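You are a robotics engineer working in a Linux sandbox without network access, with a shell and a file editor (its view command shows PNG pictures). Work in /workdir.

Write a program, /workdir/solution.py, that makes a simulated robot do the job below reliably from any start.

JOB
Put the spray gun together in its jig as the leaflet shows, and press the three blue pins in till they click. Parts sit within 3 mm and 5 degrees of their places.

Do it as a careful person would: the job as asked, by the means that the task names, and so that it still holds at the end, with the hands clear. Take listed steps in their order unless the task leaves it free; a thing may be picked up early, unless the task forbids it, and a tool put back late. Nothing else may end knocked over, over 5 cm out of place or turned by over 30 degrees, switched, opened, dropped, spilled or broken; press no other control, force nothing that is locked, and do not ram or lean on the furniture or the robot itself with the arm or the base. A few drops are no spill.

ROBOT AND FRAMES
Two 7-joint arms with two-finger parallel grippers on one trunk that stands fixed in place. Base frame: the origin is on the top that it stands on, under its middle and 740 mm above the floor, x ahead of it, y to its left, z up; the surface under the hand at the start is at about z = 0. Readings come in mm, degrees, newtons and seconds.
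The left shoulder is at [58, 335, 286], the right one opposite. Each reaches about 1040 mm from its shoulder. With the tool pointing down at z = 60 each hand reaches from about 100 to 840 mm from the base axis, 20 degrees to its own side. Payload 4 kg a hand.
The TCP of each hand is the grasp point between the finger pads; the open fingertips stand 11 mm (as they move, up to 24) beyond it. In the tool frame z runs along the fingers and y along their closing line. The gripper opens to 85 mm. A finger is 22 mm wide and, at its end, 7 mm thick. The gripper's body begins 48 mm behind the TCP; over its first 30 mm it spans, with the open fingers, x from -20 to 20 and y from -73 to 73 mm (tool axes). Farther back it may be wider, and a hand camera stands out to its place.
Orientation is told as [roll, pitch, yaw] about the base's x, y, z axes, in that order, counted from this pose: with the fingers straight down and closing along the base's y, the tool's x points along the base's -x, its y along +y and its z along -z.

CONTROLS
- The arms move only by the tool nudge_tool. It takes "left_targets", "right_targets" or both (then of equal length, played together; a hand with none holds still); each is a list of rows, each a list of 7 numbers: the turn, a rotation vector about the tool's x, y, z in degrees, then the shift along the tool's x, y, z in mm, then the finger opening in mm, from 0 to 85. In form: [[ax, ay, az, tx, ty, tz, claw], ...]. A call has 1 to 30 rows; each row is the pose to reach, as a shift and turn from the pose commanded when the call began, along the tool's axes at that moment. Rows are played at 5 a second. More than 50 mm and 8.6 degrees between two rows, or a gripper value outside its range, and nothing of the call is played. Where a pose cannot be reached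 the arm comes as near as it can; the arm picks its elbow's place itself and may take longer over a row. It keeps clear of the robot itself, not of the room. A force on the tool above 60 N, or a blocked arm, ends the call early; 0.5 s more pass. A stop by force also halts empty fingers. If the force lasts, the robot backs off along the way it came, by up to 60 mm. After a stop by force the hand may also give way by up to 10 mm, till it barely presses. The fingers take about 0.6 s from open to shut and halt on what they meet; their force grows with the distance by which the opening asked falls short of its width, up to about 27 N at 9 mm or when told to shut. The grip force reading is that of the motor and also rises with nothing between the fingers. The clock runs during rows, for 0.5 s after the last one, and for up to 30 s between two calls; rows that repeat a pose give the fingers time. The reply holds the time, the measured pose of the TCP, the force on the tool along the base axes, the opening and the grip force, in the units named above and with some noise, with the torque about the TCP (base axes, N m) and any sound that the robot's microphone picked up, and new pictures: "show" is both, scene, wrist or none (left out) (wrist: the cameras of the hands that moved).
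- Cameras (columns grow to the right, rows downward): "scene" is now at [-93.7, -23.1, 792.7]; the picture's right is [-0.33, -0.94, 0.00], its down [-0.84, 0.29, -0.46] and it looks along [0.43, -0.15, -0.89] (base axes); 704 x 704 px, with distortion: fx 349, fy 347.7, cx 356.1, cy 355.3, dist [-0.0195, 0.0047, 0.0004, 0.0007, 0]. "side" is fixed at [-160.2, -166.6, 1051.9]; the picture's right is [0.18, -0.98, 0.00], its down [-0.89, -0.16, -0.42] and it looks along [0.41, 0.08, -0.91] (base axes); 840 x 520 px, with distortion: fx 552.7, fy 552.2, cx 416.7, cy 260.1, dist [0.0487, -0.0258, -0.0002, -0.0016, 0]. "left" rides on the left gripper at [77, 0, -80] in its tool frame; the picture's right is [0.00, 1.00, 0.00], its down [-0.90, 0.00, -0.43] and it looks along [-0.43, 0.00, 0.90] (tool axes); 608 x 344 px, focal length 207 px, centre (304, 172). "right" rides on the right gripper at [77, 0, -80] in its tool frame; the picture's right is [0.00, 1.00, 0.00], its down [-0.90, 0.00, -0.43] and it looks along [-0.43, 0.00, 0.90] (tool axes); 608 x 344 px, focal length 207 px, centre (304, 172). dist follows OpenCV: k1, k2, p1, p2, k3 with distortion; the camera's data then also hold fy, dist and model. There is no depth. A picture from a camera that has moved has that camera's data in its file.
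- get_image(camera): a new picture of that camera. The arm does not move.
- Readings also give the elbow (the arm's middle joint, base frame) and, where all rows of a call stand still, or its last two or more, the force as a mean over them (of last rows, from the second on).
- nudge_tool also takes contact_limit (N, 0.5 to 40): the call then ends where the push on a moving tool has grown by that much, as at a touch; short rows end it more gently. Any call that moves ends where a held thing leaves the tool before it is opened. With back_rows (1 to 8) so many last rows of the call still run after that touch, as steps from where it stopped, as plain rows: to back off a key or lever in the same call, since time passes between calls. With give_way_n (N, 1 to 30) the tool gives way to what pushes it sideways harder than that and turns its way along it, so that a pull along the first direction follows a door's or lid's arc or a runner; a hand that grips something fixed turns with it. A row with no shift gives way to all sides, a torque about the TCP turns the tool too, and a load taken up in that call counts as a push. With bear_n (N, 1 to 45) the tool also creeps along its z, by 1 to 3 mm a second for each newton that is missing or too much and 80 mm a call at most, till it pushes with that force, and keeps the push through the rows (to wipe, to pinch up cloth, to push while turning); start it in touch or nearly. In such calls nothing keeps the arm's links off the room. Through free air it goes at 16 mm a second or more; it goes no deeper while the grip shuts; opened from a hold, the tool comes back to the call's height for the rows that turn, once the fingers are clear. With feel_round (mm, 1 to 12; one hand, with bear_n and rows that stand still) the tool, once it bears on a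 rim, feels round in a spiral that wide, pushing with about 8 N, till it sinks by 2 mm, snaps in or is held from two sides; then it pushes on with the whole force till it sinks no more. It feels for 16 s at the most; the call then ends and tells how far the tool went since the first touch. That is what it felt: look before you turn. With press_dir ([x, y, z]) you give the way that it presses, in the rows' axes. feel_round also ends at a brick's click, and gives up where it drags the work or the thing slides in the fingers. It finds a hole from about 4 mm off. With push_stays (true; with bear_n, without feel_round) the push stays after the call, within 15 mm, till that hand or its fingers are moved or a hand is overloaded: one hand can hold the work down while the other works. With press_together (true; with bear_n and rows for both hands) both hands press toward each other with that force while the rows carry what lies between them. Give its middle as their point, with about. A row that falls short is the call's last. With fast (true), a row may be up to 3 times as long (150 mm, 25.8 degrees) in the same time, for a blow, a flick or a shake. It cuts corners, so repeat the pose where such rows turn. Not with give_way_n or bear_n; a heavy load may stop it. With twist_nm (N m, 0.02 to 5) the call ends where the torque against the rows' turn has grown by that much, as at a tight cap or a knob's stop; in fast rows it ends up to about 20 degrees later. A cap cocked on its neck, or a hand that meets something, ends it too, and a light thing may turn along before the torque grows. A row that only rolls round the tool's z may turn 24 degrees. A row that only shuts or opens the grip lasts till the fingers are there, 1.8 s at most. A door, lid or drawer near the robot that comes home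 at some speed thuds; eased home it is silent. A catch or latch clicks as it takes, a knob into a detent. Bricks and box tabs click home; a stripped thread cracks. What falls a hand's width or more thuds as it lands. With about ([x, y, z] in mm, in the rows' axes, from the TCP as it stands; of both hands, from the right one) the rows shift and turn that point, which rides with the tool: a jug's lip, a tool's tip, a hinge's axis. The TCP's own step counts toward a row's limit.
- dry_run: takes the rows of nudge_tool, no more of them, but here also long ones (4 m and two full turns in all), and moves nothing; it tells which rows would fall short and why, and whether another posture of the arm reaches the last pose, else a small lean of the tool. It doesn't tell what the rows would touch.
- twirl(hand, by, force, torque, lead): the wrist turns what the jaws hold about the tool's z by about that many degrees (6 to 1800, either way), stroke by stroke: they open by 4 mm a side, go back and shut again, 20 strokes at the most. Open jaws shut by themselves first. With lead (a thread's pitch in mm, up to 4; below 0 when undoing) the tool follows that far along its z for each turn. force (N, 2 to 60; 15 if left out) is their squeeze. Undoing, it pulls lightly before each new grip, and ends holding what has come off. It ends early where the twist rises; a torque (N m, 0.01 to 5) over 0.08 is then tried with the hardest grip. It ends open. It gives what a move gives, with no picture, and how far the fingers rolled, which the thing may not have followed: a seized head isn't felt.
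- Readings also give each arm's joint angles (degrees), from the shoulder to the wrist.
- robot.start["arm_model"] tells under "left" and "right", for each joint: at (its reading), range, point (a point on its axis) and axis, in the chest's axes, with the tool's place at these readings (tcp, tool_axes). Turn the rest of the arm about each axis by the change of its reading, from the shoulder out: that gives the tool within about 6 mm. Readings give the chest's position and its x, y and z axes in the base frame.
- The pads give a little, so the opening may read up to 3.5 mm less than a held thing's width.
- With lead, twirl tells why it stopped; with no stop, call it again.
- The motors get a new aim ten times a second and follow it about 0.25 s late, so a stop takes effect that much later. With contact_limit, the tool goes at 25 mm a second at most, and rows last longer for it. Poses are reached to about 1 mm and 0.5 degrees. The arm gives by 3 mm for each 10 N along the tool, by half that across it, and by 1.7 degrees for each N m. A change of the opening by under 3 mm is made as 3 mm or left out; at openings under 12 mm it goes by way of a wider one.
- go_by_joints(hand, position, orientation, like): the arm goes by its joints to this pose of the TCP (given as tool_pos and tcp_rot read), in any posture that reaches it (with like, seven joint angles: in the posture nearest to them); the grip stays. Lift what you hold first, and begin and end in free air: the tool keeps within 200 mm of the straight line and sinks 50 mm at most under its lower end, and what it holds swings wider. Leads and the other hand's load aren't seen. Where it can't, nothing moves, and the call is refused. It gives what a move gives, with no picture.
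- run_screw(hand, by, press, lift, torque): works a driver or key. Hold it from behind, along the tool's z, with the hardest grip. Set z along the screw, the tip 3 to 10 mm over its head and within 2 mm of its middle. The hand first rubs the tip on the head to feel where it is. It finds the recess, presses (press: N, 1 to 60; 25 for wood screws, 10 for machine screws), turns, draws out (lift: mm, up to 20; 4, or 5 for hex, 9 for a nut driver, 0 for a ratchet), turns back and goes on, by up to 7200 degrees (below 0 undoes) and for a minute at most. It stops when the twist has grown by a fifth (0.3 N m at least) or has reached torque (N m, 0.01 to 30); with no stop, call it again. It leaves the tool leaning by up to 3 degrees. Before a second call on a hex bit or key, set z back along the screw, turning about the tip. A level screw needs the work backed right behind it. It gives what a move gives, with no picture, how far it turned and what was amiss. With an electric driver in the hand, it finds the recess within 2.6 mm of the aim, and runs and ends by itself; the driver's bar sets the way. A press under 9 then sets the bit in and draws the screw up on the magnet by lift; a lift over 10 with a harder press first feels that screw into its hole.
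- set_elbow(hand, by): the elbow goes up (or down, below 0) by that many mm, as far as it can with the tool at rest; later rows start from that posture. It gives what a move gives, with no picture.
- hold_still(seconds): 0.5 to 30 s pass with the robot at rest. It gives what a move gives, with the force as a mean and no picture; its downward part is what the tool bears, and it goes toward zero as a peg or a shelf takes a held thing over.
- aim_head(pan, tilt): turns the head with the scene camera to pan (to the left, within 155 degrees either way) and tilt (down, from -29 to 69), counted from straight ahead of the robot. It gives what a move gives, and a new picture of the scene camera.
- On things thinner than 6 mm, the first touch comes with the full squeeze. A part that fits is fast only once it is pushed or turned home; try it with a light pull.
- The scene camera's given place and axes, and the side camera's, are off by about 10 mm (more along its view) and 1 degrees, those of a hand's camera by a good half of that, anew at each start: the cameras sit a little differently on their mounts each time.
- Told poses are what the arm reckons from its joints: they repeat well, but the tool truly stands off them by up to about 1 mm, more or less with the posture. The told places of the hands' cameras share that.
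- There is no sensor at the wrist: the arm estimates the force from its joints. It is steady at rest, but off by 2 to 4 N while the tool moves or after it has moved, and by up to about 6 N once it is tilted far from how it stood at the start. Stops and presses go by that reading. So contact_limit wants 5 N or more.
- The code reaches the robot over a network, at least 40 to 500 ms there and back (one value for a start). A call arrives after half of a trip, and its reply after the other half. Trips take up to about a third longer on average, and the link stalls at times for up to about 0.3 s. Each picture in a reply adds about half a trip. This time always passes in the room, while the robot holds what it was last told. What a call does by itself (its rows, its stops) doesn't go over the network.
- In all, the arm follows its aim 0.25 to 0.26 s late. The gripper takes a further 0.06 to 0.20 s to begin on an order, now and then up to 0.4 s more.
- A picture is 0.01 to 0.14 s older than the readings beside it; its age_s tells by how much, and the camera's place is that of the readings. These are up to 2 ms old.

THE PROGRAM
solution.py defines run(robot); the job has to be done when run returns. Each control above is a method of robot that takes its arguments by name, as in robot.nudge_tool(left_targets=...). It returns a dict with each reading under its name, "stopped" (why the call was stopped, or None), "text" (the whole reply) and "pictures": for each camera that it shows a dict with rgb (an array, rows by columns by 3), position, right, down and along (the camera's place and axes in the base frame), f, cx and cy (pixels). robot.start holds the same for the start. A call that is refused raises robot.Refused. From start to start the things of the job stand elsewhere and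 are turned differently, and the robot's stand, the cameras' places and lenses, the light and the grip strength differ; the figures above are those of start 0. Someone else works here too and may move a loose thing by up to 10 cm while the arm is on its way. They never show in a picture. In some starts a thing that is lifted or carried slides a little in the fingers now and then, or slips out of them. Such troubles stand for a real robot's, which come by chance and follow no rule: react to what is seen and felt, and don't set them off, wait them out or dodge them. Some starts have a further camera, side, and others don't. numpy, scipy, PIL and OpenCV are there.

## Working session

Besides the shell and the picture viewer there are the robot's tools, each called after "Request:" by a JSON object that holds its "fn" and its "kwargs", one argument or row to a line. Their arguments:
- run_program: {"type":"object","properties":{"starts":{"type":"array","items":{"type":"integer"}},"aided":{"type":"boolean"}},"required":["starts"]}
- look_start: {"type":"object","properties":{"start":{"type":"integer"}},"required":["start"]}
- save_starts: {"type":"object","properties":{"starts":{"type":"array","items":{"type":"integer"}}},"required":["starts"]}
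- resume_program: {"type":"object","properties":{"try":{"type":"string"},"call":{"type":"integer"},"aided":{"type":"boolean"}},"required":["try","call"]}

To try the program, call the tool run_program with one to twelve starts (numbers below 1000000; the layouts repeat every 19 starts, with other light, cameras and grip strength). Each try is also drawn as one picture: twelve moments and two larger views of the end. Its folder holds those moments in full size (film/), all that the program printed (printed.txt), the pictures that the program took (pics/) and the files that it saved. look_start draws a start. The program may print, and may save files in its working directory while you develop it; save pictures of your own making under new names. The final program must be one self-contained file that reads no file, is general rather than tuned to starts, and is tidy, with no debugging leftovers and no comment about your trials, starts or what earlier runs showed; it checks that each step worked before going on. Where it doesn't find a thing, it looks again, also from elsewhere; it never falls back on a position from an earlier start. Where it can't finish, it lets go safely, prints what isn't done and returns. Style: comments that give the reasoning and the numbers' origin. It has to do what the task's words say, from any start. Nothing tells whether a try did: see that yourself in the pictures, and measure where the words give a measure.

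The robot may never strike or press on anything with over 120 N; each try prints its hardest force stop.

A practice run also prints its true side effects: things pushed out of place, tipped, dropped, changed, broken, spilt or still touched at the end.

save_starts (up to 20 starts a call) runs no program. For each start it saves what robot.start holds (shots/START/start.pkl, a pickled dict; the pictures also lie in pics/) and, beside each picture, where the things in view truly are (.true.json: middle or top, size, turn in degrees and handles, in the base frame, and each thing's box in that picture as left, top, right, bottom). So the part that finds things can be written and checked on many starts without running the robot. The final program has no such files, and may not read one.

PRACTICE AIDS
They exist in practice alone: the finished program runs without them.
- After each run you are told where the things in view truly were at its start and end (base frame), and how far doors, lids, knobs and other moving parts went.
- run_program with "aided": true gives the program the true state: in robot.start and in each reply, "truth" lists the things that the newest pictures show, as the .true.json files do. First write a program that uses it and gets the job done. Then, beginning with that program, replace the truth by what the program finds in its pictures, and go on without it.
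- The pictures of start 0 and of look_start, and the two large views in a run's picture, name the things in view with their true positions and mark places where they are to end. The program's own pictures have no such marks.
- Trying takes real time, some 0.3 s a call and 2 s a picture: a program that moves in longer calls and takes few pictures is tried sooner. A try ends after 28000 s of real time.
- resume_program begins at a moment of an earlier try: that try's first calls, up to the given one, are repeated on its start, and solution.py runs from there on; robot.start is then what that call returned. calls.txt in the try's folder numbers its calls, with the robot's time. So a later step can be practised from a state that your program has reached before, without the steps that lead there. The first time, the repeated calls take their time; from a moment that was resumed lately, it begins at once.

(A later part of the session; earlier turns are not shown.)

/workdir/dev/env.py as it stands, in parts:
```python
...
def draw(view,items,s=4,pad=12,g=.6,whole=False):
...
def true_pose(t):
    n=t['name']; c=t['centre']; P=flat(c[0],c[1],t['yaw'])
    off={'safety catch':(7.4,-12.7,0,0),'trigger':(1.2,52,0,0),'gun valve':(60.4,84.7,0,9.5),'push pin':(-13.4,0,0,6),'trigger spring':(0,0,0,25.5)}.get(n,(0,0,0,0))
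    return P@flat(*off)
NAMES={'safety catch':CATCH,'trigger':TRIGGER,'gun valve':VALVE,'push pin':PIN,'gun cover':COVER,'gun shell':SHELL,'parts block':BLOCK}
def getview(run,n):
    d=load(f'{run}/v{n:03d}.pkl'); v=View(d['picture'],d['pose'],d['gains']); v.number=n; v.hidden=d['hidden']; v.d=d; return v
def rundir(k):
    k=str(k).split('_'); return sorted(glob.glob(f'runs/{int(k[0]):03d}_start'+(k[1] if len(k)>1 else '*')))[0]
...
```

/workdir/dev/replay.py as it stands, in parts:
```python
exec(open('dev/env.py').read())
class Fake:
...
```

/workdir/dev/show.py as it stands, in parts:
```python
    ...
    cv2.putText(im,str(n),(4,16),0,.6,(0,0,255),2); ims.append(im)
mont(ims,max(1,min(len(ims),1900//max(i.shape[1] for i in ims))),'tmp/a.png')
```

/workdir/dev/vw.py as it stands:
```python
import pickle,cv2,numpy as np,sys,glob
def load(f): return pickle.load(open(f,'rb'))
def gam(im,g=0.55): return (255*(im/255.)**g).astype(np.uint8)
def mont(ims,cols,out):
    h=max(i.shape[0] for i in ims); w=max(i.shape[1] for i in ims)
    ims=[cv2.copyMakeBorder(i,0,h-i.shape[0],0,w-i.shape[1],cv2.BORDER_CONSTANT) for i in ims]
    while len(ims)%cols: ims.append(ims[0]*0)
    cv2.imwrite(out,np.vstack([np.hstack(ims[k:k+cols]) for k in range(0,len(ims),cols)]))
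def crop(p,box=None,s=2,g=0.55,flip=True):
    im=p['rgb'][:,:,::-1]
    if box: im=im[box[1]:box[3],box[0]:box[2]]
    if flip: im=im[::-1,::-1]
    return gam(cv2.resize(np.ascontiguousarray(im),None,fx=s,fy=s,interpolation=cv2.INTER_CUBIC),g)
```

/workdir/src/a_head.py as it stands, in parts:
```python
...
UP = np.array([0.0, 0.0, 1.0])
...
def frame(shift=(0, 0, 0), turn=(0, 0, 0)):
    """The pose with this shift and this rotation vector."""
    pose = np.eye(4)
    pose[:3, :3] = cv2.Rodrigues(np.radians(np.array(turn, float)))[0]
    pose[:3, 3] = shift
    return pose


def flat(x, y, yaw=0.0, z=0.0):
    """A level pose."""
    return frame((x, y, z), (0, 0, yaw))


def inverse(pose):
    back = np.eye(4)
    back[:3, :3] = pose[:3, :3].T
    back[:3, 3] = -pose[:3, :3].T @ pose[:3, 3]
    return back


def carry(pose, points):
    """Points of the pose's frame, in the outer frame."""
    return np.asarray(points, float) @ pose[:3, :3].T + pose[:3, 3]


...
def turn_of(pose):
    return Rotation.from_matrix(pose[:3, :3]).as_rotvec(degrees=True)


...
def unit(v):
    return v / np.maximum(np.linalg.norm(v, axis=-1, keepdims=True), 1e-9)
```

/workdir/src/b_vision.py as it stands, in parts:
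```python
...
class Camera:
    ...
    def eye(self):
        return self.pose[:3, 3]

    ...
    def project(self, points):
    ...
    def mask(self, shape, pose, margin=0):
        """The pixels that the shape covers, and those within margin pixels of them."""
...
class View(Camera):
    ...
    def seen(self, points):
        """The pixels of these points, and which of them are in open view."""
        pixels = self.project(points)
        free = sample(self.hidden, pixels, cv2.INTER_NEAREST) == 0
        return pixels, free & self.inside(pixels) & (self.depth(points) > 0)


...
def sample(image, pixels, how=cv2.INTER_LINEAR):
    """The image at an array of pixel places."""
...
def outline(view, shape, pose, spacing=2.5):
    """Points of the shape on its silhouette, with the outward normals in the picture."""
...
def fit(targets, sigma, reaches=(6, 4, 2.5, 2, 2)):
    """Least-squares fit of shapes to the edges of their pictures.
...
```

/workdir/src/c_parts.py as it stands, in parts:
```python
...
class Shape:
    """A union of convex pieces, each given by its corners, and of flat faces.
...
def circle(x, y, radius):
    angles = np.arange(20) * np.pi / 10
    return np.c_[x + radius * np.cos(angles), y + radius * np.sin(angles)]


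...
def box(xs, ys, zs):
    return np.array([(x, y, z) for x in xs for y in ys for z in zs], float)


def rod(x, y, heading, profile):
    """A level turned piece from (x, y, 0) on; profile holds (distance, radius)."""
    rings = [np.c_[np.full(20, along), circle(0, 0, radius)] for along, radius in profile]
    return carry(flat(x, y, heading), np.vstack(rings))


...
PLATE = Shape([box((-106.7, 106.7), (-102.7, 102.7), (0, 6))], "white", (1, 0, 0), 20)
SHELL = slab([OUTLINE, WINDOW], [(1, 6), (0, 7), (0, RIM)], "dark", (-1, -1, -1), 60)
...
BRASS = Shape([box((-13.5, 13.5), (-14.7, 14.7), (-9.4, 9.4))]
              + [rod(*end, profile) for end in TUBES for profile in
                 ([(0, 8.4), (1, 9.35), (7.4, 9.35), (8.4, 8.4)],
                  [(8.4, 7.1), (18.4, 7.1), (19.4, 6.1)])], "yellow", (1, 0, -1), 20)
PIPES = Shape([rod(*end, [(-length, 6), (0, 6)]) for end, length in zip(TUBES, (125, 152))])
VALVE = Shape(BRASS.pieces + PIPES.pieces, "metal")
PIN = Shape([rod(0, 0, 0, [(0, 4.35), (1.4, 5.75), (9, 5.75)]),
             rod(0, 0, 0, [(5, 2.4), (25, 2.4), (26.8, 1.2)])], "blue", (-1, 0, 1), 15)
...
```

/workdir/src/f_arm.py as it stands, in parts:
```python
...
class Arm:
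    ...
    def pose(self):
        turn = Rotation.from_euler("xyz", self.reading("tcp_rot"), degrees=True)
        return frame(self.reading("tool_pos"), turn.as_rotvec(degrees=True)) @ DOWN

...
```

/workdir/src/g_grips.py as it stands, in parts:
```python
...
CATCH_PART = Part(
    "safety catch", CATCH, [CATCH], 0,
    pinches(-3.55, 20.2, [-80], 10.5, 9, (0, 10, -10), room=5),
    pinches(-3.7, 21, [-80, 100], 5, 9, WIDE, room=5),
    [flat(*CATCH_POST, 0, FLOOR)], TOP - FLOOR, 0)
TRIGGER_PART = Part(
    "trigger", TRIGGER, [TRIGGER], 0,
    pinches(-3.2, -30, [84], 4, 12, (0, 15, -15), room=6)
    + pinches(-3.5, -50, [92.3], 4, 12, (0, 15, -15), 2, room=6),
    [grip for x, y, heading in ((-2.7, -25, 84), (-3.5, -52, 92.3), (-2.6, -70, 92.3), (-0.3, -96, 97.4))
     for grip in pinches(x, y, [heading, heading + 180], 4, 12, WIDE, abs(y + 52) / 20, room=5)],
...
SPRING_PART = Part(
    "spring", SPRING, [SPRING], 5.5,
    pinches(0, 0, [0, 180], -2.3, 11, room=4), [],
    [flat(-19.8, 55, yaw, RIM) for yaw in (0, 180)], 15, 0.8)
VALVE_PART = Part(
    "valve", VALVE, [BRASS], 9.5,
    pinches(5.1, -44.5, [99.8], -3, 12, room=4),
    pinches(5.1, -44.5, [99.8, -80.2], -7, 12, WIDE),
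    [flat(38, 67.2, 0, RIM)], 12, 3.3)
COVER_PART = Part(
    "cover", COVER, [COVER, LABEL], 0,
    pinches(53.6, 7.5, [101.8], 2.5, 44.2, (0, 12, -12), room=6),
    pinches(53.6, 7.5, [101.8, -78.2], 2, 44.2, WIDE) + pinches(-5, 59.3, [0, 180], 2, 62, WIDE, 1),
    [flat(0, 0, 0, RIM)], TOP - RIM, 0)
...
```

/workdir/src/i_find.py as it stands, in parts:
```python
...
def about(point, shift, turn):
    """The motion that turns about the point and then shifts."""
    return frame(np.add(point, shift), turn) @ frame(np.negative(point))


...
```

```bash
cd /workdir && awk '/===== spring/{f=1} /===== valve/{f=0} f' runs/010_start3/printed.txt | grep -v "TRUTH \(leaflet\|plunger\|brass\)" | cut -c1-190 | head -42; grep "^mount" runs/010_start3/printed.txt; grep -i -A3 "trouble\|slip\|moved\|someone" runs/010_start3/calls.txt | head; ls runs/010_start3 | grep -v "^[vtf][0-9]"
```

```text
===== spring: checkpoint 2 at call 49
    options (336.0,123.1,25.5|[  -0.   -0. -108.]) 120 lD0:1.4 lD1:1.4 rD1:3.8 rD0:3.9
  #50 172s l go (305.7,105.5,82.2|210,-0,25) q[81,30,21,130,34,28,-123] 
    coil v51 (354.7,-0.8,5.5|[0.  0.  7.7]) 0.33
    coil v51 (471.7,135.5,5.5|[ -0.   -0.  -90.5]) 0.29
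    coil v51 (358.9,106.1,25.5|[  -0.    -0.  -108.8]) 0.82
    options (358.9,106.1,25.5|[  -0.    -0.  -108.8]) 0 lD0:2.2 lD1:2.2 rD1:4.5 rD0:4.5
  #52 178s l go (332.7,105.6,87.4|141,-0,13) q[22,24,-23,133,40,15,-41] 
  #53 183s l go (358.9,106.4,91.5|72,-0,0) q[2,38,-50,117,42,45,31] 
    coil v54 (358.5,106.5,25.5|[  -0.    -0.  -110.7]) 0.75
  #55 187s l nu (358.4,106.7,46.7|69,-0,0) gap 18.7 F[0, 1, 0] 
  #56 188s l nu (358.4,106.8,46.8|69,-0,0) gap 10.8 F[0, 1, 1] 
      TRUTH trigger spring [359, 107, 26, -111, 0]
  #57 190s l nu (358.4,106.7,74.9|70,-0,0) gap 10.8 F[0, 0, 0] 
      TRUTH trigger spring [359, 107, 54, -111, 1]
  #58 193s l go (410.3,-138.7,73.7|87,-0,0) q[46,51,-13,73,12,57,32] 
      TRUTH trigger spring [412, -138, 51, -93, 0]
  #59 194s l go (419.1,-180.1,74.2|90,-0,0) q[54,55,-1,63,1,62,35] 
      TRUTH trigger spring [420, -179, 51, -91, 1]
    fit v60 PLATE+SHELL [ 0.2 -0.3  0.  -0.1  0.4 -0.2 -0.   0.9] 1.00/185 0.88/441
  #61 198s l nu (417.8,-179.6,42.7|90,-0,0) gap 10.4 F[0, 0, 2] 
      TRUTH trigger spring [419, -179, 20, -90, 0]
  #62 199s l nu (418.1,-179.5,42.1|90,-0,0) gap 16.6 F[1, 0, 2] 
  #63 202s l nu (417.7,-179.7,86.8|90,-0,0) gap 85.3 F[0, 1, 0] 
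    fit v64 PLATE+SHELL [ 0.4 -0.5 -0.   0.2  0.2 -0.5  0.1  0.9] 1.00/197 0.88/461
    coil v64 (417.8,-176.3,20.2|[  0.    0.  -89.9]) 0.65
Trying again: the spring doesn't sit right.
    options (417.8,-176.3,20.2|[  0.    0.  -89.9]) 120 lD1:2.6 rD0:3.4 rD1:3.4 lD0:6.6
  #65 205s l go (418.0,-141.6,76.8|90,0,25) q[33,45,-16,95,-16,25,61] 
    coil v66 (534.9,-236.8,5.5|[  -0.    -0.  -119.9]) 0.5
    coil v66 (534.8,-236.8,5.5|[  -0.    -0.  -120.9]) 0.5
    coil v66 (419.5,-177.5,20.0|[ -0.   -0.  -91.4]) 0.77
    options (419.5,-177.5,20.0|[ -0.   -0.  -91.4]) 0 lD1:2.6 rD0:3.4 rD1:3.4 lD0:6.6
  #67 217s l go (419.8,-177.3,86.4|268,0,-0) q[61,54,13,63,-12,64,-136] 
    coil v68 (417.7,-181.0,20.0|[ -0.   -0.  -92.2]) 0.68
  #69 222s l nu (417.9,-180.9,41.5|268,-0,0) gap 18.7 F[0, 1, 0] 
  #70 223s l nu (418.5,-181.4,43.3|268,0,0) gap 10.8 F[1, 1, 3] 
      TRUTH trigger spring [420, -179, 20, -92, 1]
  #71 225s l nu (417.4,-180.9,74.6|268,-0,0) gap 10.8 F[0, 0, 0] 
      TRUTH trigger spring [419, -178, 51, -92, 1]
  #72 226s l go (417.3,-180.6,76.6|270,-0,0) q[61,55,14,62,-13,64,-137] 
      TRUTH trigger spring [418, -178, 53, -90, 1]
mount (-3.9,-2.5,10.8|[ 0.4 -0.2  0.2]) jig (364.4,-198.2,0.0|[ -0.   -0.  -90.2])
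calls.txt
ck0.pkl.gz
ck1.pkl.gz
ck2.pkl.gz
film
film.png
pics
printed.txt
solution.py
```

```bash
cd /workdir && cat > dev/t_sp2.py <<'E'
exec(open('dev/env.py').read())
ims=[]
for a in sys.argv[1:]:
    r,n=a.split(':'); v=getview(rundir(r),int(n)); T=[t for t in v.d['truth'] if t['name']=='trigger spring']
    if not T: continue
    t=T[0]; pose=flat(t['centre'][0],t['centre'][1],t['yaw'],t['centre'][2]); c=v.project(pose[:3,3]).astype(int); h=26
    lo=np.clip(c-h,0,v.size-2*h); im=gam(cv2.resize(np.uint8(np.clip(v.rgb[lo[1]:lo[1]+2*h,lo[0]:lo[0]+2*h,::-1],0,255)),None,fx=6,fy=6,interpolation=cv2.INTER_CUBIC),.7)
    S=Shape([rod(0,0,0,[(-12.5,5.5),(12.5,5.5)])])
    for u in (v.project(carry(pose,outline(v,S,pose,2)[0]))-lo+.5)*6-.5: cv2.circle(im,(int(u[0]),int(u[1])),1,(255,0,255),-1)
    cv2.putText(im,a,(4,16),0,.5,(0,0,255),1); ims.append(im)
mont(ims,6,'tmp/a.png')
E
for s in 0 2 5 6; do grep -o "coil v[0-9]*" runs/010_start$s/printed.txt | uniq | head -4 | tr '\n' ' '; echo; done; grep -h "^mount" runs/010_start*/printed.txt
```

```text
coil v56 coil v58 coil v68 
coil v54 coil v56 coil v65 
coil v62 coil v64 coil v73 
coil v43 coil v45 coil v54 coil v56 
mount (1.4,1.7,4.1|[-0.2 -0.1  0.1]) jig (364.8,-197.5,0.0|[  0.    0.  -89.9])
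mount (-1.8,-3.9,-6.6|[ 0.2  0.3 -0.8]) jig (364.5,-147.6,0.0|[ -0.   -0.  -90.3])
mount (-3.9,-2.5,10.8|[ 0.4 -0.2  0.2]) jig (364.4,-198.2,0.0|[ -0.   -0.  -90.2])
mount (7.5,-0.3,1.1|[-0.4 -0.1 -0.1]) jig (364.7,-147.9,0.0|[ -0.   -0.  -90.1])
mount (-0.8,-2.6,-7.1|[ 0.1 -0.4  0.1]) jig (315.0,-147.9,0.0|[ -0.   -0.  -90.2])
mount (5.0,-1.1,-2.6|[ 0.3  0.5 -0.2]) jig (365.0,-97.9,0.0|[ -0.   -0.  -90.2])
```

```bash
cd /workdir && python3 dev/t_sp2.py 10_3:51 10_3:54 10_3:60 10_3:64 10_3:66 10_3:68 10_0:56 10_0:58 10_0:68 10_2:54 10_2:56 10_2:65 10_5:62 10_5:64 10_5:73 10_6:43 10_6:45 10_6:54 && awk '/#72 226s/{f=1} f' runs/010_start3/printed.txt | grep -v "TRUTH \(leaflet\|plunger\|brass\)" | cut -c1-150 | sed -n 3,42p | grep -v "fit v"
```

```text
  #74 230s l nu (418.4,-179.0,49.0|270,-0,0) gap 10.4 F[0, 1, 2] stopped in row 16 (left hand): the force on the tool changed by as much as was asked;
      TRUTH trigger spring [420, -177, 25, -90, 1]
  #75 232s l nu (418.6,-179.4,76.3|270,-0,0) gap 10.4 F[-1, 0, -1] 
      TRUTH trigger spring [420, -177, 53, -90, 1]
  #77 236s l nu (418.8,-179.3,49.0|270,-0,0) gap 10.4 F[-2, 0, 2] stopped in row 15 (left hand): the force on the tool changed by as much as was asked
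      TRUTH trigger spring [420, -177, 25, -90, 1]
  #78 237s l nu (418.5,-179.0,76.0|270,-0,0) gap 10.4 F[-1, 0, 0] 
      TRUTH trigger spring [420, -177, 52, -90, 1]
  #80 241s l nu (418.2,-179.3,49.0|270,-0,0) gap 10.4 F[-1, 1, 0] stopped in row 15 (left hand): the force on the tool changed by as much as was asked
      TRUTH trigger spring [419, -177, 25, -90, 1]
  #81 243s l nu (417.6,-178.3,75.7|270,-0,0) gap 10.4 F[-1, 0, 0] 
      TRUTH trigger spring [419, -176, 52, -90, 1]
Trying again: the spring doesn't go down to its place.
  #82 247s l go (179.8,-20.3,76.8|270,0,0) q[85,30,19,120,-17,33,-144] stopped (left hand): the held thing left the tool; the commanded pose is now th
      TRUTH trigger spring [182, -21, 13, -72, 87]
Also a move ended early: stopped (left hand): the held thing left the tool; the commanded pose is now the measured one.
    options (417.7,-181.0,20.0|[ -0.   -0.  -92.2]) 120 rD0:3.4 rD1:3.4 lD0:6.6 lD1:6.6
  #83 250s l go (375.7,464.4,252.2|-43,-0,-0) q[31,14,66,109,-14,66,-96] 
      TRUTH trigger spring [181, -20, 13, -72, 90]
  #84 253s l go (172.6,640.2,340.4|-20,0,-0) q[7,17,99,99,-17,84,-66] 
  #85 261s r go (379.4,-308.7,142.3|-17,0,19) q[40,40,64,110,-35,76,-157] 
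  #86 264s r go (447.2,-198.5,76.0|-30,-0,25) q[46,68,77,95,-63,101,-166] 
    options (337.5,124.5,25.5|[  -0.   -0. -108.]) 120 rD1:0.8 rD0:0.9 lD0:8.4 lD1:8.4
  #88 271s r go (398.2,-44.3,79.0|144,-0,25) q[96,54,65,110,-35,41,-56] 
  #89 278s r go (378.9,17.9,80.0|213,-0,25) q[76,34,32,126,-86,9,64] 
  #90 281s r go (354.9,94.4,81.8|-60,0,25) q[52,41,17,100,-51,48,119] 
    coil v91 (473.6,144.9,5.5|[ -0.   -0.  -92.6]) 0.27
  #92 291s r go (205.2,-510.8,294.1|-68,0,5) q[-133,30,-112,113,24,83,125] 
  #93 293s r go (173.0,-640.1,339.9|-70,-0,0) q[-134,28,-96,96,28,88,146] 
    options (363.0,-198.2,-0.0|[ -0.   -0.  -90.2]) 120 rD0:0.4 rD1:0.4 lD0:9.6 lD1:9.6
  #100 306s r go (380.4,-228.3,56.2|-60,0,25) q[-22,41,-29,117,-6,37,123] 
    coil v101 (460.1,-116.5,11.5|[  0.    0.  -85.5]) 0.5
    coil v101 (460.1,-116.5,11.5|[  0.    0.  -85.3]) 0.5
    coil v101 (460.0,-155.8,11.5|[  0.    0.  -87.9]) 0.42
    options (460.1,-116.5,11.5|[  0.    0.  -85.3]) 0 rD0:0.5 rD1:0.5 lD0:9.4 lD1:9.4
  #102 309s r go (400.8,-200.5,62.0|249,0,19) q[-10,32,-22,132,-31,10,90] 
  #103 311s r go (407.2,-191.6,63.7|232,-0,17) q[10,28,-3,133,-58,11,95] 
```

View /workdir/tmp/a.png

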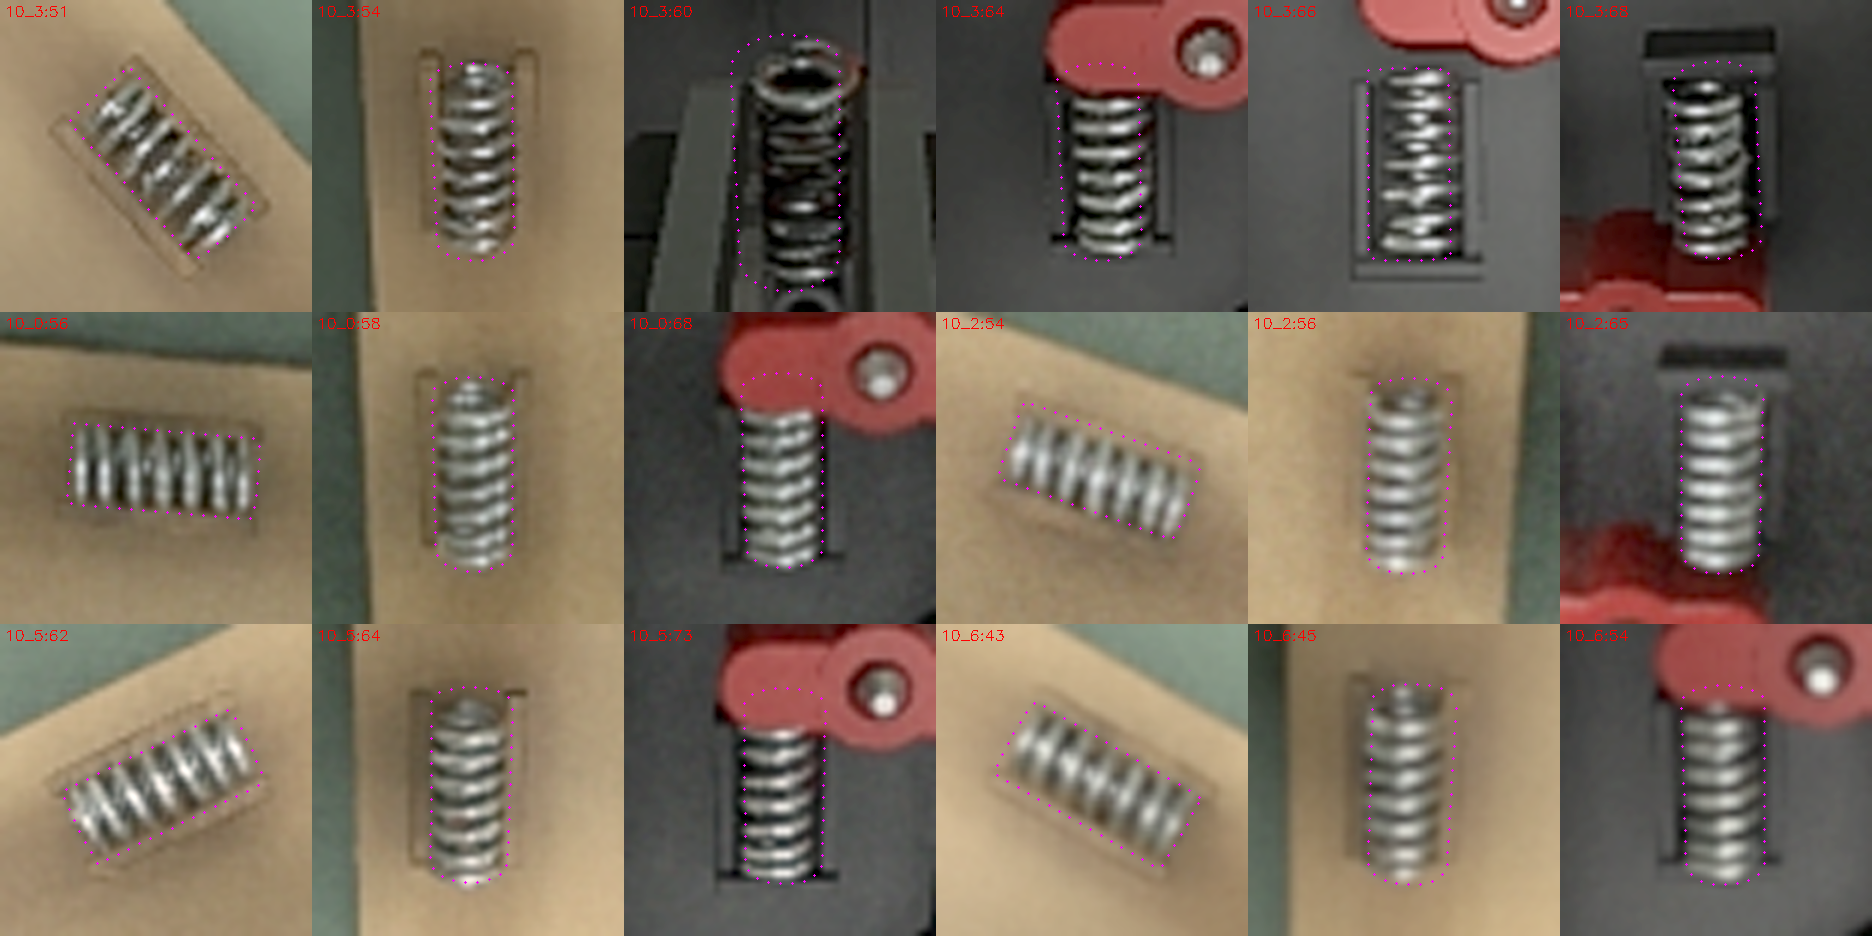

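```bash
cd /workdir && cat > dev/t_valve2.py <<'E'
exec(open('dev/env.py').read())
import re
ENDS=BRASS.pieces[1:]
TOPF=box((-13.5,13.5),(-14.7,14.7),(9.4,))
V={'old':[BRASS],'top':[Shape([TOPF]+ENDS,'yellow',(1,0,-1),20)],'topany':[Shape([TOPF],None,None,25),Shape(ENDS,'yellow',(1,0,-1),20)]}
rng=np.random.default_rng(0); ims=[]
for run in sorted(glob.glob('runs/010_*')):
    txt=open(run+'/printed.txt').read()
    for n in sorted(set(map(int,re.findall(r'fit v(\d+) BRASS',txt))))[:6]:
        v=getview(run,n); T=[t for t in v.d['truth'] or [] if t['name']=='gun valve']
        if not T or T[0].get('tilt',0)>1: continue
        t=T[0]; tp=true_pose(t); tp[2,3]=t['centre'][2]-(.5 if t['centre'][2]<15 else 0); out=[]
        if v.d['load'] is not None: tp=v.d['tool']@v.d['load']
        held=v.d['load'] is not None
        for name,edges in V.items():
            if held:
                tool=v.d['tool']; place=lambda x: tool@about(19.8*UP,x[:3],x[3:])@v.d['load']; sg=(1,.1,.5,2,3,.5)
            else:
                mid=carry(tp,VALVE.middle); place=lambda x: about(mid,x[:3],x[3]*UP)@tp; sg=(4,4,.2,6)
            hid=v.hidden|v.mask(PIPES,tp,1)
            x,c,s=fit([(v,e,place,hid) for e in edges],sg,(10,7,5,3,2,2))
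            out.append(f"{name} {x.round(1)} {np.dot(c,s)/max(sum(c),1):.2f}")
        print(run[-6:],n,'H' if held else 'z%d'%t['centre'][2],' | '.join(out))
E
python3 dev/t_valve2.py
```

```text
start0 70 z10 old [-1.5 -0.  -0.   0.1] 0.75 | top [-1.6 -0.  -0.   0.1] 0.88 | topany [-2.1  0.  -0.   0.2] 0.79
start0 72 z10 old [-1.8  0.7  0.2  0.1] 0.78 | top [-1.8  0.7  0.2  0.1] 0.90 | topany [-1.6  1.1  0.2  0.3] 0.77
start0 78 H old [ 0.4 -0.  -0.5  0.1  0.2 -0.1] 0.60 | top [ 0.9 -0.1 -1.   0.3  0.1 -0. ] 0.87 | topany [ 0.5  0.  -0.3  0.7  0.   0.1] 0.78
start0 82 z20 old [-0.9  1.   0.2  0.1] 0.79 | top [-0.6  0.7  0.2  0.3] 0.90 | topany [-0.7  1.1  0.   0.3] 0.77
start2 67 z10 old [-1.3 -0.3  0.  -0.1] 0.68 | top [-1.4 -0.3  0.  -0.1] 0.83 | topany [-1.6 -0.4  0.  -0.2] 0.86
start2 69 z10 old [-1.9  0.2  0.2  0.1] 0.81 | top [-1.7  0.   0.2  0.2] 0.93 | topany [-1.8  0.4  0.   0.2] 0.79
start2 75 z10 old [-1.6  0.8 -0.   0.4] 0.78 | top [-1.8  0.9 -0.   0.4] 0.85 | topany [-1.8  1.1 -0.   0.3] 0.83
start2 77 z10 old [-2.3  0.7  0.2  0.4] 0.78 | top [-2.2  0.6  0.2  0.4] 0.90 | topany [-2.2  0.9 -0.   0.5] 0.73
start2 82 H old [-3.7 -0.  -0.3  4.8 -7.4  1.6] 0.63 | top [ 1.1  0.  -0.4 -0.2  1.6 -0.2] 0.80 | topany [ 0.3  0.1 -0.2  0.8  0.3  0.1] 0.77
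start5 75 z10 old [-1.5 -0.4 -0.   0.2] 0.70 | top [-1.5 -0.4 -0.1  0.2] 0.83 | topany [-1.6 -0.3 -0.1  0.2] 0.81
start5 77 z10 old [-1.6 -0.2  0.1  0.2] 0.79 | top [-1.5 -0.2  0.1  0.2] 0.88 | topany [-1.5 -0.2  0.   0.2] 0.78
start5 82 H old [-3.8 -0.  -0.3  5.8 -8.3  1.5] 0.72 | top [ 0.7  0.  -0.1 -0.   1.7 -0.2] 0.80 | topany [-0.9 -0.   0.2 -0.6  1.8 -0. ] 0.60
start5 86 z20 old [-1.3 -0.   0.1  0.2] 0.87 | top [-1.2 -0.1  0.1  0.2] 0.95 | topany [-1.3 -0.1  0.2  0.2] 0.92
start5 91 z20 old [-1.7 -0.3 -0.   0.2] 0.77 | top [-2.  -0.2 -0.   0.1] 0.91 | topany [-2.1 -0.1 -0.   0.1] 0.89
start5 93 z20 old [0. 0. 0. 0.] 0.00 | top [0. 0. 0. 0.] 0.00 | topany [0. 0. 0. 0.] 0.00
start6 80 z10 old [-0.8 -0.2 -0.   0.4] 0.75 | top [-0.8 -0.1 -0.   0.4] 0.89 | topany [-0.7 -0.  -0.   0.5] 0.90
start6 82 z10 old [-1.   0.5  0.3  0.3] 0.76 | top [-1.   0.5  0.2  0.3] 0.90 | topany [-1.   0.8  0.2  0.3] 0.70
start6 87 H old [-3.9  0.  -0.1  1.9 -8.3  0.6] 0.50 | top [ 0.3 -0.  -0.4 -1.1  1.1  0. ] 0.76 | topany [-0.2  0.   0.  -0.5  0.3  0.1] 0.66
start6 91 z20 old [-1.5  0.4  0.   0.2] 0.81 | top [-1.4  0.3  0.   0.3] 0.77 | topany [-1.3  0.3 -0.   0.4] 0.80
```

```bash
cd /workdir && cat > dev/t_rect.py <<'E'
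exec(open('dev/env.py').read())
def rect(v,jig,z,x0=-110,x1=110,y0=-105,y1=105,s=4.2):
    xs=np.arange(x0,x1,1/s); ys=np.arange(y1,y0,-1/s); G=np.dstack([*np.meshgrid(xs,ys),np.full((len(ys),len(xs)),z)])
    im=gam(np.uint8(np.clip(sample(v.rgb,v.project(carry(jig,G)),cv2.INTER_CUBIC)[...,::-1],0,255)),.45)
    return im,(lambda p:(int(round((p[0]-x0)*s)),int(round((y1-p[1])*s))))
if __name__=='__main__':
    ims=[]
    for r,n in (('10_3',66),('10_5',91)):
        v=getview(rundir(r),n); jig=v.d['jig']; print(carry(inverse(jig),v.eye))
        im,px=rect(v,jig,20,-105,105,-20,105,4.4)
        for part in (VALVE_PART,TRIGGER_PART,SPRING_PART):
            for piece in part.shape.pieces:
                h=cv2.convexHull(np.int32([px(p) for p in carry(part.places[0],piece)])); cv2.polylines(im,[h],True,(255,0,255),1)
        ims.append(im)
    mont(ims,2,'tmp/a.png')
E
python3 dev/t_rect.py
```

```text
[-16.2   51.01 186.78]
[-17.19  -9.82 279.34]
```

View /workdir/tmp/a.png

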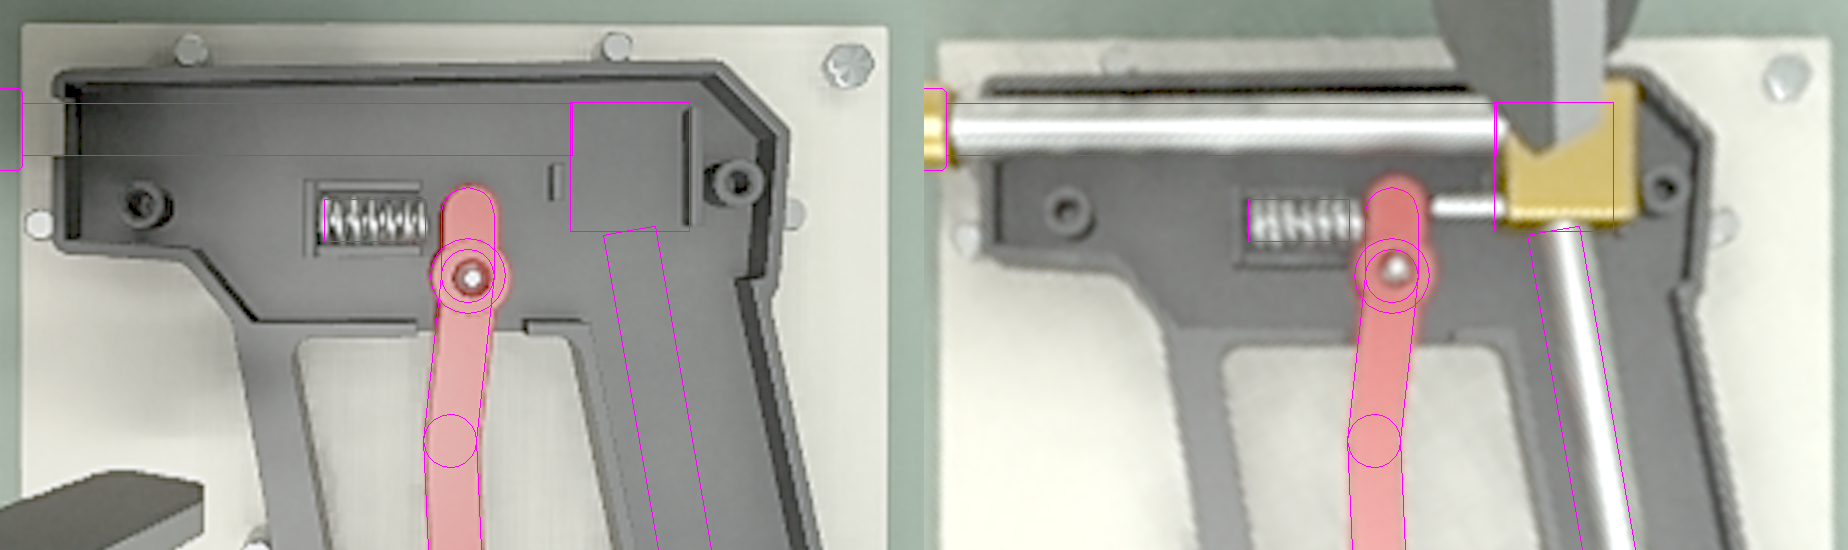

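```bash
cd /workdir && cat > dev/t_rect2.py <<'E'
exec(open('dev/env.py').read())
import re
x0,x1,y0,y1,s=-45,70,35,92,8
xs=np.arange(x0,x1,1/s); ys=np.arange(y1,y0,-1/s); out=[]
views=[]
for run in sorted(glob.glob('runs/010_*')):
    txt=open(run+'/printed.txt').read().split('===== valve')[0]
    for n,x in re.findall(r'fit v(\d+) PLATE\+SHELL \[([^]]*)\]',txt):
        v=getview(run,int(n)); x=np.array(x.split(),float); v.jig=v.d['plate']@flat(*x[:4])@flat(*x[4:7]); views.append(v)
print(len(views))
for z in (14,20):
    A=W=0
    for v in views:
        G=np.dstack([*np.meshgrid(xs,ys),np.full((len(ys),len(xs)),z)]); px,seen=v.seen(carry(v.jig,G))
        im=np.log(sample(v.rgb,px,cv2.INTER_CUBIC).mean(2).clip(5)); im-=cv2.GaussianBlur(im,(0,0),14)
        A=A+seen*np.minimum(abs(im),.25); W=W+seen
    im=cv2.cvtColor(np.uint8(np.clip(A/np.maximum(W,1)*1500,0,255)),cv2.COLOR_GRAY2BGR)
    for x in range(-40,70,10):
        for y in range(40,92,10): cv2.drawMarker(im,(int((x-x0)*s),int((y1-y)*s)),(0,0,255),cv2.MARKER_CROSS,6)
        cv2.putText(im,str(x),(int((x-x0)*s)-8,12),0,.4,(0,255,255))
    out.append(im)
mont(out,2,'tmp/a.png')
E
python3 dev/t_rect2.py
```

```text
35
```

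View /workdir/tmp/a.png

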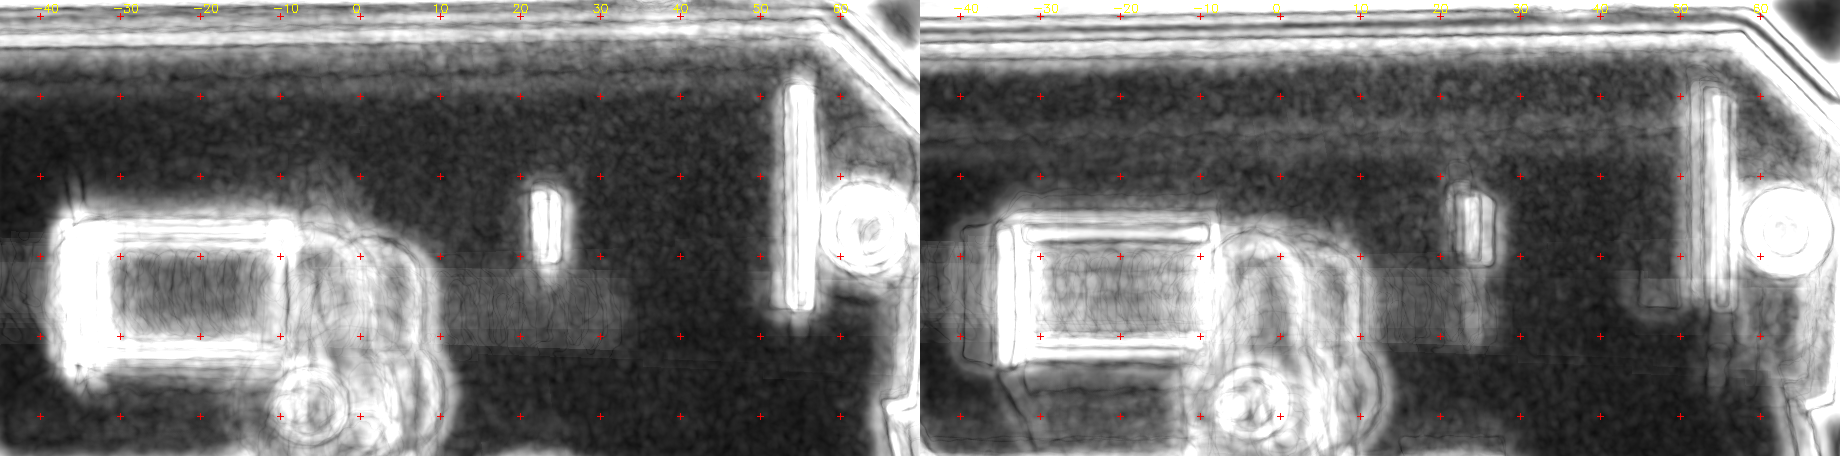

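```bash
cd /workdir && cat > dev/t_pin.py <<'E'
exec(open('dev/env.py').read())
import re
for run in sorted(glob.glob('runs/010_*')):
    fits=[load(f) for f in sorted(glob.glob(run+'/f[0-9]*.pkl'))]; done=set(); k=0
    for F in fits:
        n,name,pose=F[0]
        if name!='PIN' or n in done: continue
        done.add(n); v=getview(run,n)
        if v.d['load'] is not None: continue
        T=[t for t in v.d['truth'] if t['name']=='push pin' and np.linalg.norm(np.array(t['centre'])-carry(pose,PIN.middle))<6]
        if not T: continue
        ray=unit(carry(inverse(pose),v.eye)-PIN.middle); out=[]
        if abs(ray[0])<.25: continue
        for p0 in (0,5.5,11):
            place=lambda x: pose@flat(*x[:2],x[3],x[2])@about((9,0,-5.75),(0,0,0),(0,p0+x[4],0))
            x,c,s=fit([(v,PIN,place,v.hidden)],(4,4,.2,6,8 if p0==5.5 else .01),(5,3,2,2,2))
            out.append(f'{p0+x[4]:.1f}:{s[0]:.2f}')
        k+=1
        if k<9: print(run[-1],n,'true',90-T[0]['tilt'],'ray',ray[0].round(2),'dist',round(np.linalg.norm(v.eye-pose[:3,3])),*out)
E
python3 dev/t_pin.py
cat > dev/t_seat.py <<'E'
exec(open('dev/env.py').read())
import re
BR=Shape([box((-13.5,13.5),(-14.7,14.7),(9.4,))]+BRASS.pieces[1:],'yellow',(1,0,-1),20)
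for run in sorted(glob.glob('runs/010_*')):
    txt=open(run+'/printed.txt').read()
    for n,x,name in re.findall(r'fit v(\d+) PLATE\+SHELL \[([^]]*)\][^\n]*\n +fit v\1 (\w+)',txt):
        v=getview(run,int(n))
        if v.d['load'] is not None: continue
        x=np.array(x.split(),float); jig=v.d['plate']@flat(*x[:4])@flat(*x[4:7])
        part={'BRASS':VALVE_PART,'COVER':COVER_PART,'CATCH':CATCH_PART,'TRIGGER':TRIGGER_PART}.get(name)
        if not part: continue
        pl=flat(39,67.3,0,20) if part is VALVE_PART else part.places[0]
        edges=[BR] if part is VALVE_PART else part.edges; hid=v.hidden|(v.mask(PIPES,jig@pl,1) if part is VALVE_PART else 0)
        x,c,s=fit([(v,e,lambda x: jig@pl@frame(x[:3],x[3:]),hid) for e in edges],(2,2,2,2,2,4),(10,7,5,3,2,2))
        t=[t for t in v.d['truth'] if t['name'].endswith(part.name)][0]; sh=[t for t in v.d['truth'] if t['name']=='gun shell'][0]
        print(run[-1],n,name,x.round(1),f'{np.dot(c,s)/sum(c):.2f}',np.subtract(t['centre'],sh['centre'])+[0,0,20],t['yaw'],t.get('tilt'))
E
python3 dev/t_seat.py
```

```text
0 101 true 0 ray 0.41 dist 162 -0.0:0.86 1.5:0.86 11.0:0.78
0 108 true 12 ray 0.39 dist 179 -0.0:0.86 1.5:0.84 11.0:0.85
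0 111 true 12 ray -0.51 dist 159 0.0:0.85 10.0:1.00 11.0:1.00
0 120 true 11 ray -0.5 dist 158 0.0:0.88 10.4:1.00 11.0:1.00
0 126 true 11 ray -0.41 dist 165 0.0:0.85 12.5:1.00 11.0:1.00
0 153 true 11 ray -0.43 dist 166 0.0:0.88 11.3:1.00 11.0:1.00
0 158 true 11 ray -0.3 dist 167 -0.0:0.74 11.6:0.91 11.0:0.88
0 181 true 0 ray -0.47 dist 204 0.0:0.97 1.3:0.95 11.0:0.84
2 232 true 0 ray -0.29 dist 179 -0.0:0.87 9.8:0.84 11.0:0.84
2 262 true 0 ray 0.61 dist 168 -0.0:0.84 -0.8:0.84 11.0:0.73
2 271 true 0 ray 0.59 dist 168 0.0:1.00 3.6:1.00 11.0:0.91
2 274 true 0 ray -0.29 dist 179 -0.0:0.88 9.3:0.84 11.0:0.84
2 297 true 0 ray -0.29 dist 179 0.0:0.81 8.9:0.83 11.0:0.83
2 301 true 0 ray -0.4 dist 177 0.0:0.72 8.3:0.77 11.0:0.79
2 326 true 11 ray -0.41 dist 178 0.0:0.88 10.8:0.97 11.0:0.62
2 330 true 11 ray -0.39 dist 177 0.0:0.88 11.0:0.97 11.0:0.97
6 125 true 0 ray 0.58 dist 148 -0.0:0.79 -0.4:0.79 11.0:0.68
6 134 true 11 ray 0.55 dist 148 -0.0:0.69 9.8:0.83 11.0:0.83
6 137 true 11 ray -0.4 dist 156 0.0:0.89 12.3:1.00 11.0:1.00
6 163 true 11 ray -0.4 dist 156 0.0:0.89 12.4:1.00 11.0:1.00
6 168 true 11 ray -0.29 dist 158 0.0:0.89 12.6:1.00 11.0:1.00
6 197 true 0 ray -0.34 dist 156 0.0:0.89 6.6:0.89 11.0:0.82
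6 207 true 11 ray -0.36 dist 158 0.0:0.71 9.8:0.82 11.0:0.79
6 210 true 11 ray -0.39 dist 156 0.0:0.92 11.7:1.00 11.0:1.00
0 38 CATCH [-0.1  0.3 -0.4 -0.8  0.2  0. ] 0.95 [-67. -27.  19.] -91.0 2
0 54 TRIGGER [-1.  -0.3  1.  -0.2  3.3 -0.4] 0.98 [-10.   1.  20.] -91.0 0
0 82 BRASS [ 0.8  0.  -0.2 -0.2  0.2  0.1] 0.91 [-16.  21.  20.] -90.0 0
0 97 COVER [ 0.4 -0.1 -0.1 -0.1  0.5  0.2] 0.69 [ 0.  0. 27.] -90.0 0
2 27 CATCH [-0.2  0.7  0.1 -0.9  0.5  0.3] 1.00 [-66. -28.  20.] -90.0 1
2 52 TRIGGER [-0.3 -0.8 -0.5 -0.4  1.  -0.6] 0.88 [-11.   0.  20.] -91.0 0
2 86 BRASS [-1.3  2.3  0.   0.4  0.1  1. ] 0.80 [-13.  23.  19.] -89.0 5
2 227 COVER [ 0.2  0.9  3.6  1.8 -2.6  0.4] 0.80 [ 1.  0. 31.] -90.0 3
3 25 CATCH [-0.3  0.4 -0.1 -1.8  0.1  0.6] 0.98 [-67. -28.  19.] -90.0 2
3 49 TRIGGER [-0.9 -0.8 -0.  -0.4  4.1 -0.1] 0.79 [-10.   0.  20.] -90.0 0
5 44 CATCH [-0.1  0.7 -0.3 -0.3  0.  -0.1] 1.00 [-66. -27.  19.] -91.0 2
5 60 TRIGGER [-1.  -1.7 -1.4 -0.5  1.9 -0.7] 0.80 [-10.   1.  20.] -91.0 0
5 86 BRASS [ 0.8  2.1  0.9  0.4 -0.1  0.5] 0.96 [-13.  21.  20.] -90.0 0
6 28 CATCH [ 0.2  0.4 -0.7 -1.   0.1  0.2] 1.00 [-67. -28.  19.] -91.0 2
6 41 TRIGGER [-0.7 -0.9 -0.7 -0.4  3.7 -1.1] 0.85 [-11.   1.  20.] -91.0 0
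6 91 BRASS [ 0.2  1.9  1.1  0.6 -0.4  0.4] 0.79 [-13.  21.  20.] -90.0 0
6 119 COVER [ 0.5  0.  -0.1 -0.4  0.  -0.2] 0.78 [ 0.  0. 27.] -90.0 0
```

```bash
cd /workdir && cat > dev/t_seat2.py <<'E'
exec(open('dev/env.py').read())
BR=Shape([box((-13.5,13.5),(-14.7,14.7),(9.4,))]+BRASS.pieces[1:],'yellow',(1,0,-1),20)
ims=[]
for r,n in (('10_2',86),('10_5',86)):
    v=getview(rundir(r),n); jig=v.d['jig']; pl=flat(39,67.3,0,20); hid=v.hidden|v.mask(PIPES,jig@pl,1)
    print([t for t in v.d['truth'] if t['name']=='gun valve'])
    for start in (np.eye(4),frame((0,0,8),(3.7,-3.4,0)),frame((0,0,4),(1.8,-1.7,0))):
        x,c,s=fit([(v,BR,lambda x: jig@pl@start@frame(x[:3],x[3:]),hid)],(3,3,5,4,4,4),(10,7,5,3,2,2,2))
        p=start@frame(x[:3],x[3:]); print(p[:3,3].round(1),turn_of(p).round(1),c,s)
    ims.append(draw(v,[(BR,jig@pl@p)],3.3,pad=8))
mont(ims,2,'tmp/a.png')
E
python3 dev/t_seat2.py
```

```text
[{'name': 'gun valve', 'centre': [351.0, -125.0, 19.0], 'size': [194.0, 202.0, 19.0], 'yaw': -89.0, 'tilt': 5, 'foot_top_z': [-3.0, 40.0]}]
[-3.6  2.7  6.9] [ 3.3 -3.6  1.3] [114] [0.8333333333333334]
[-3.8  2.8  7.8] [ 3.6 -4.   1.3] [115] [0.8608695652173913]
[-3.7  2.7  7.3] [ 3.4 -3.7  1.3] [113] [0.831858407079646]
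[{'name': 'gun valve', 'centre': [301.0, -127.0, 20.0], 'size': [194.0, 202.0, 19.0], 'yaw': -90.0, 'tilt': 0, 'foot_top_z': [10.0, 30.0]}]
[-0.5  3.   1.1] [ 0.4 -0.3  0.5] [116] [0.9568965517241379]
[-0.6  3.1  1.8] [ 0.8 -0.6  0.5] [116] [0.9396551724137931]
[-0.6  3.   1.4] [ 0.5 -0.4  0.5] [117] [0.9572649572649573]
```

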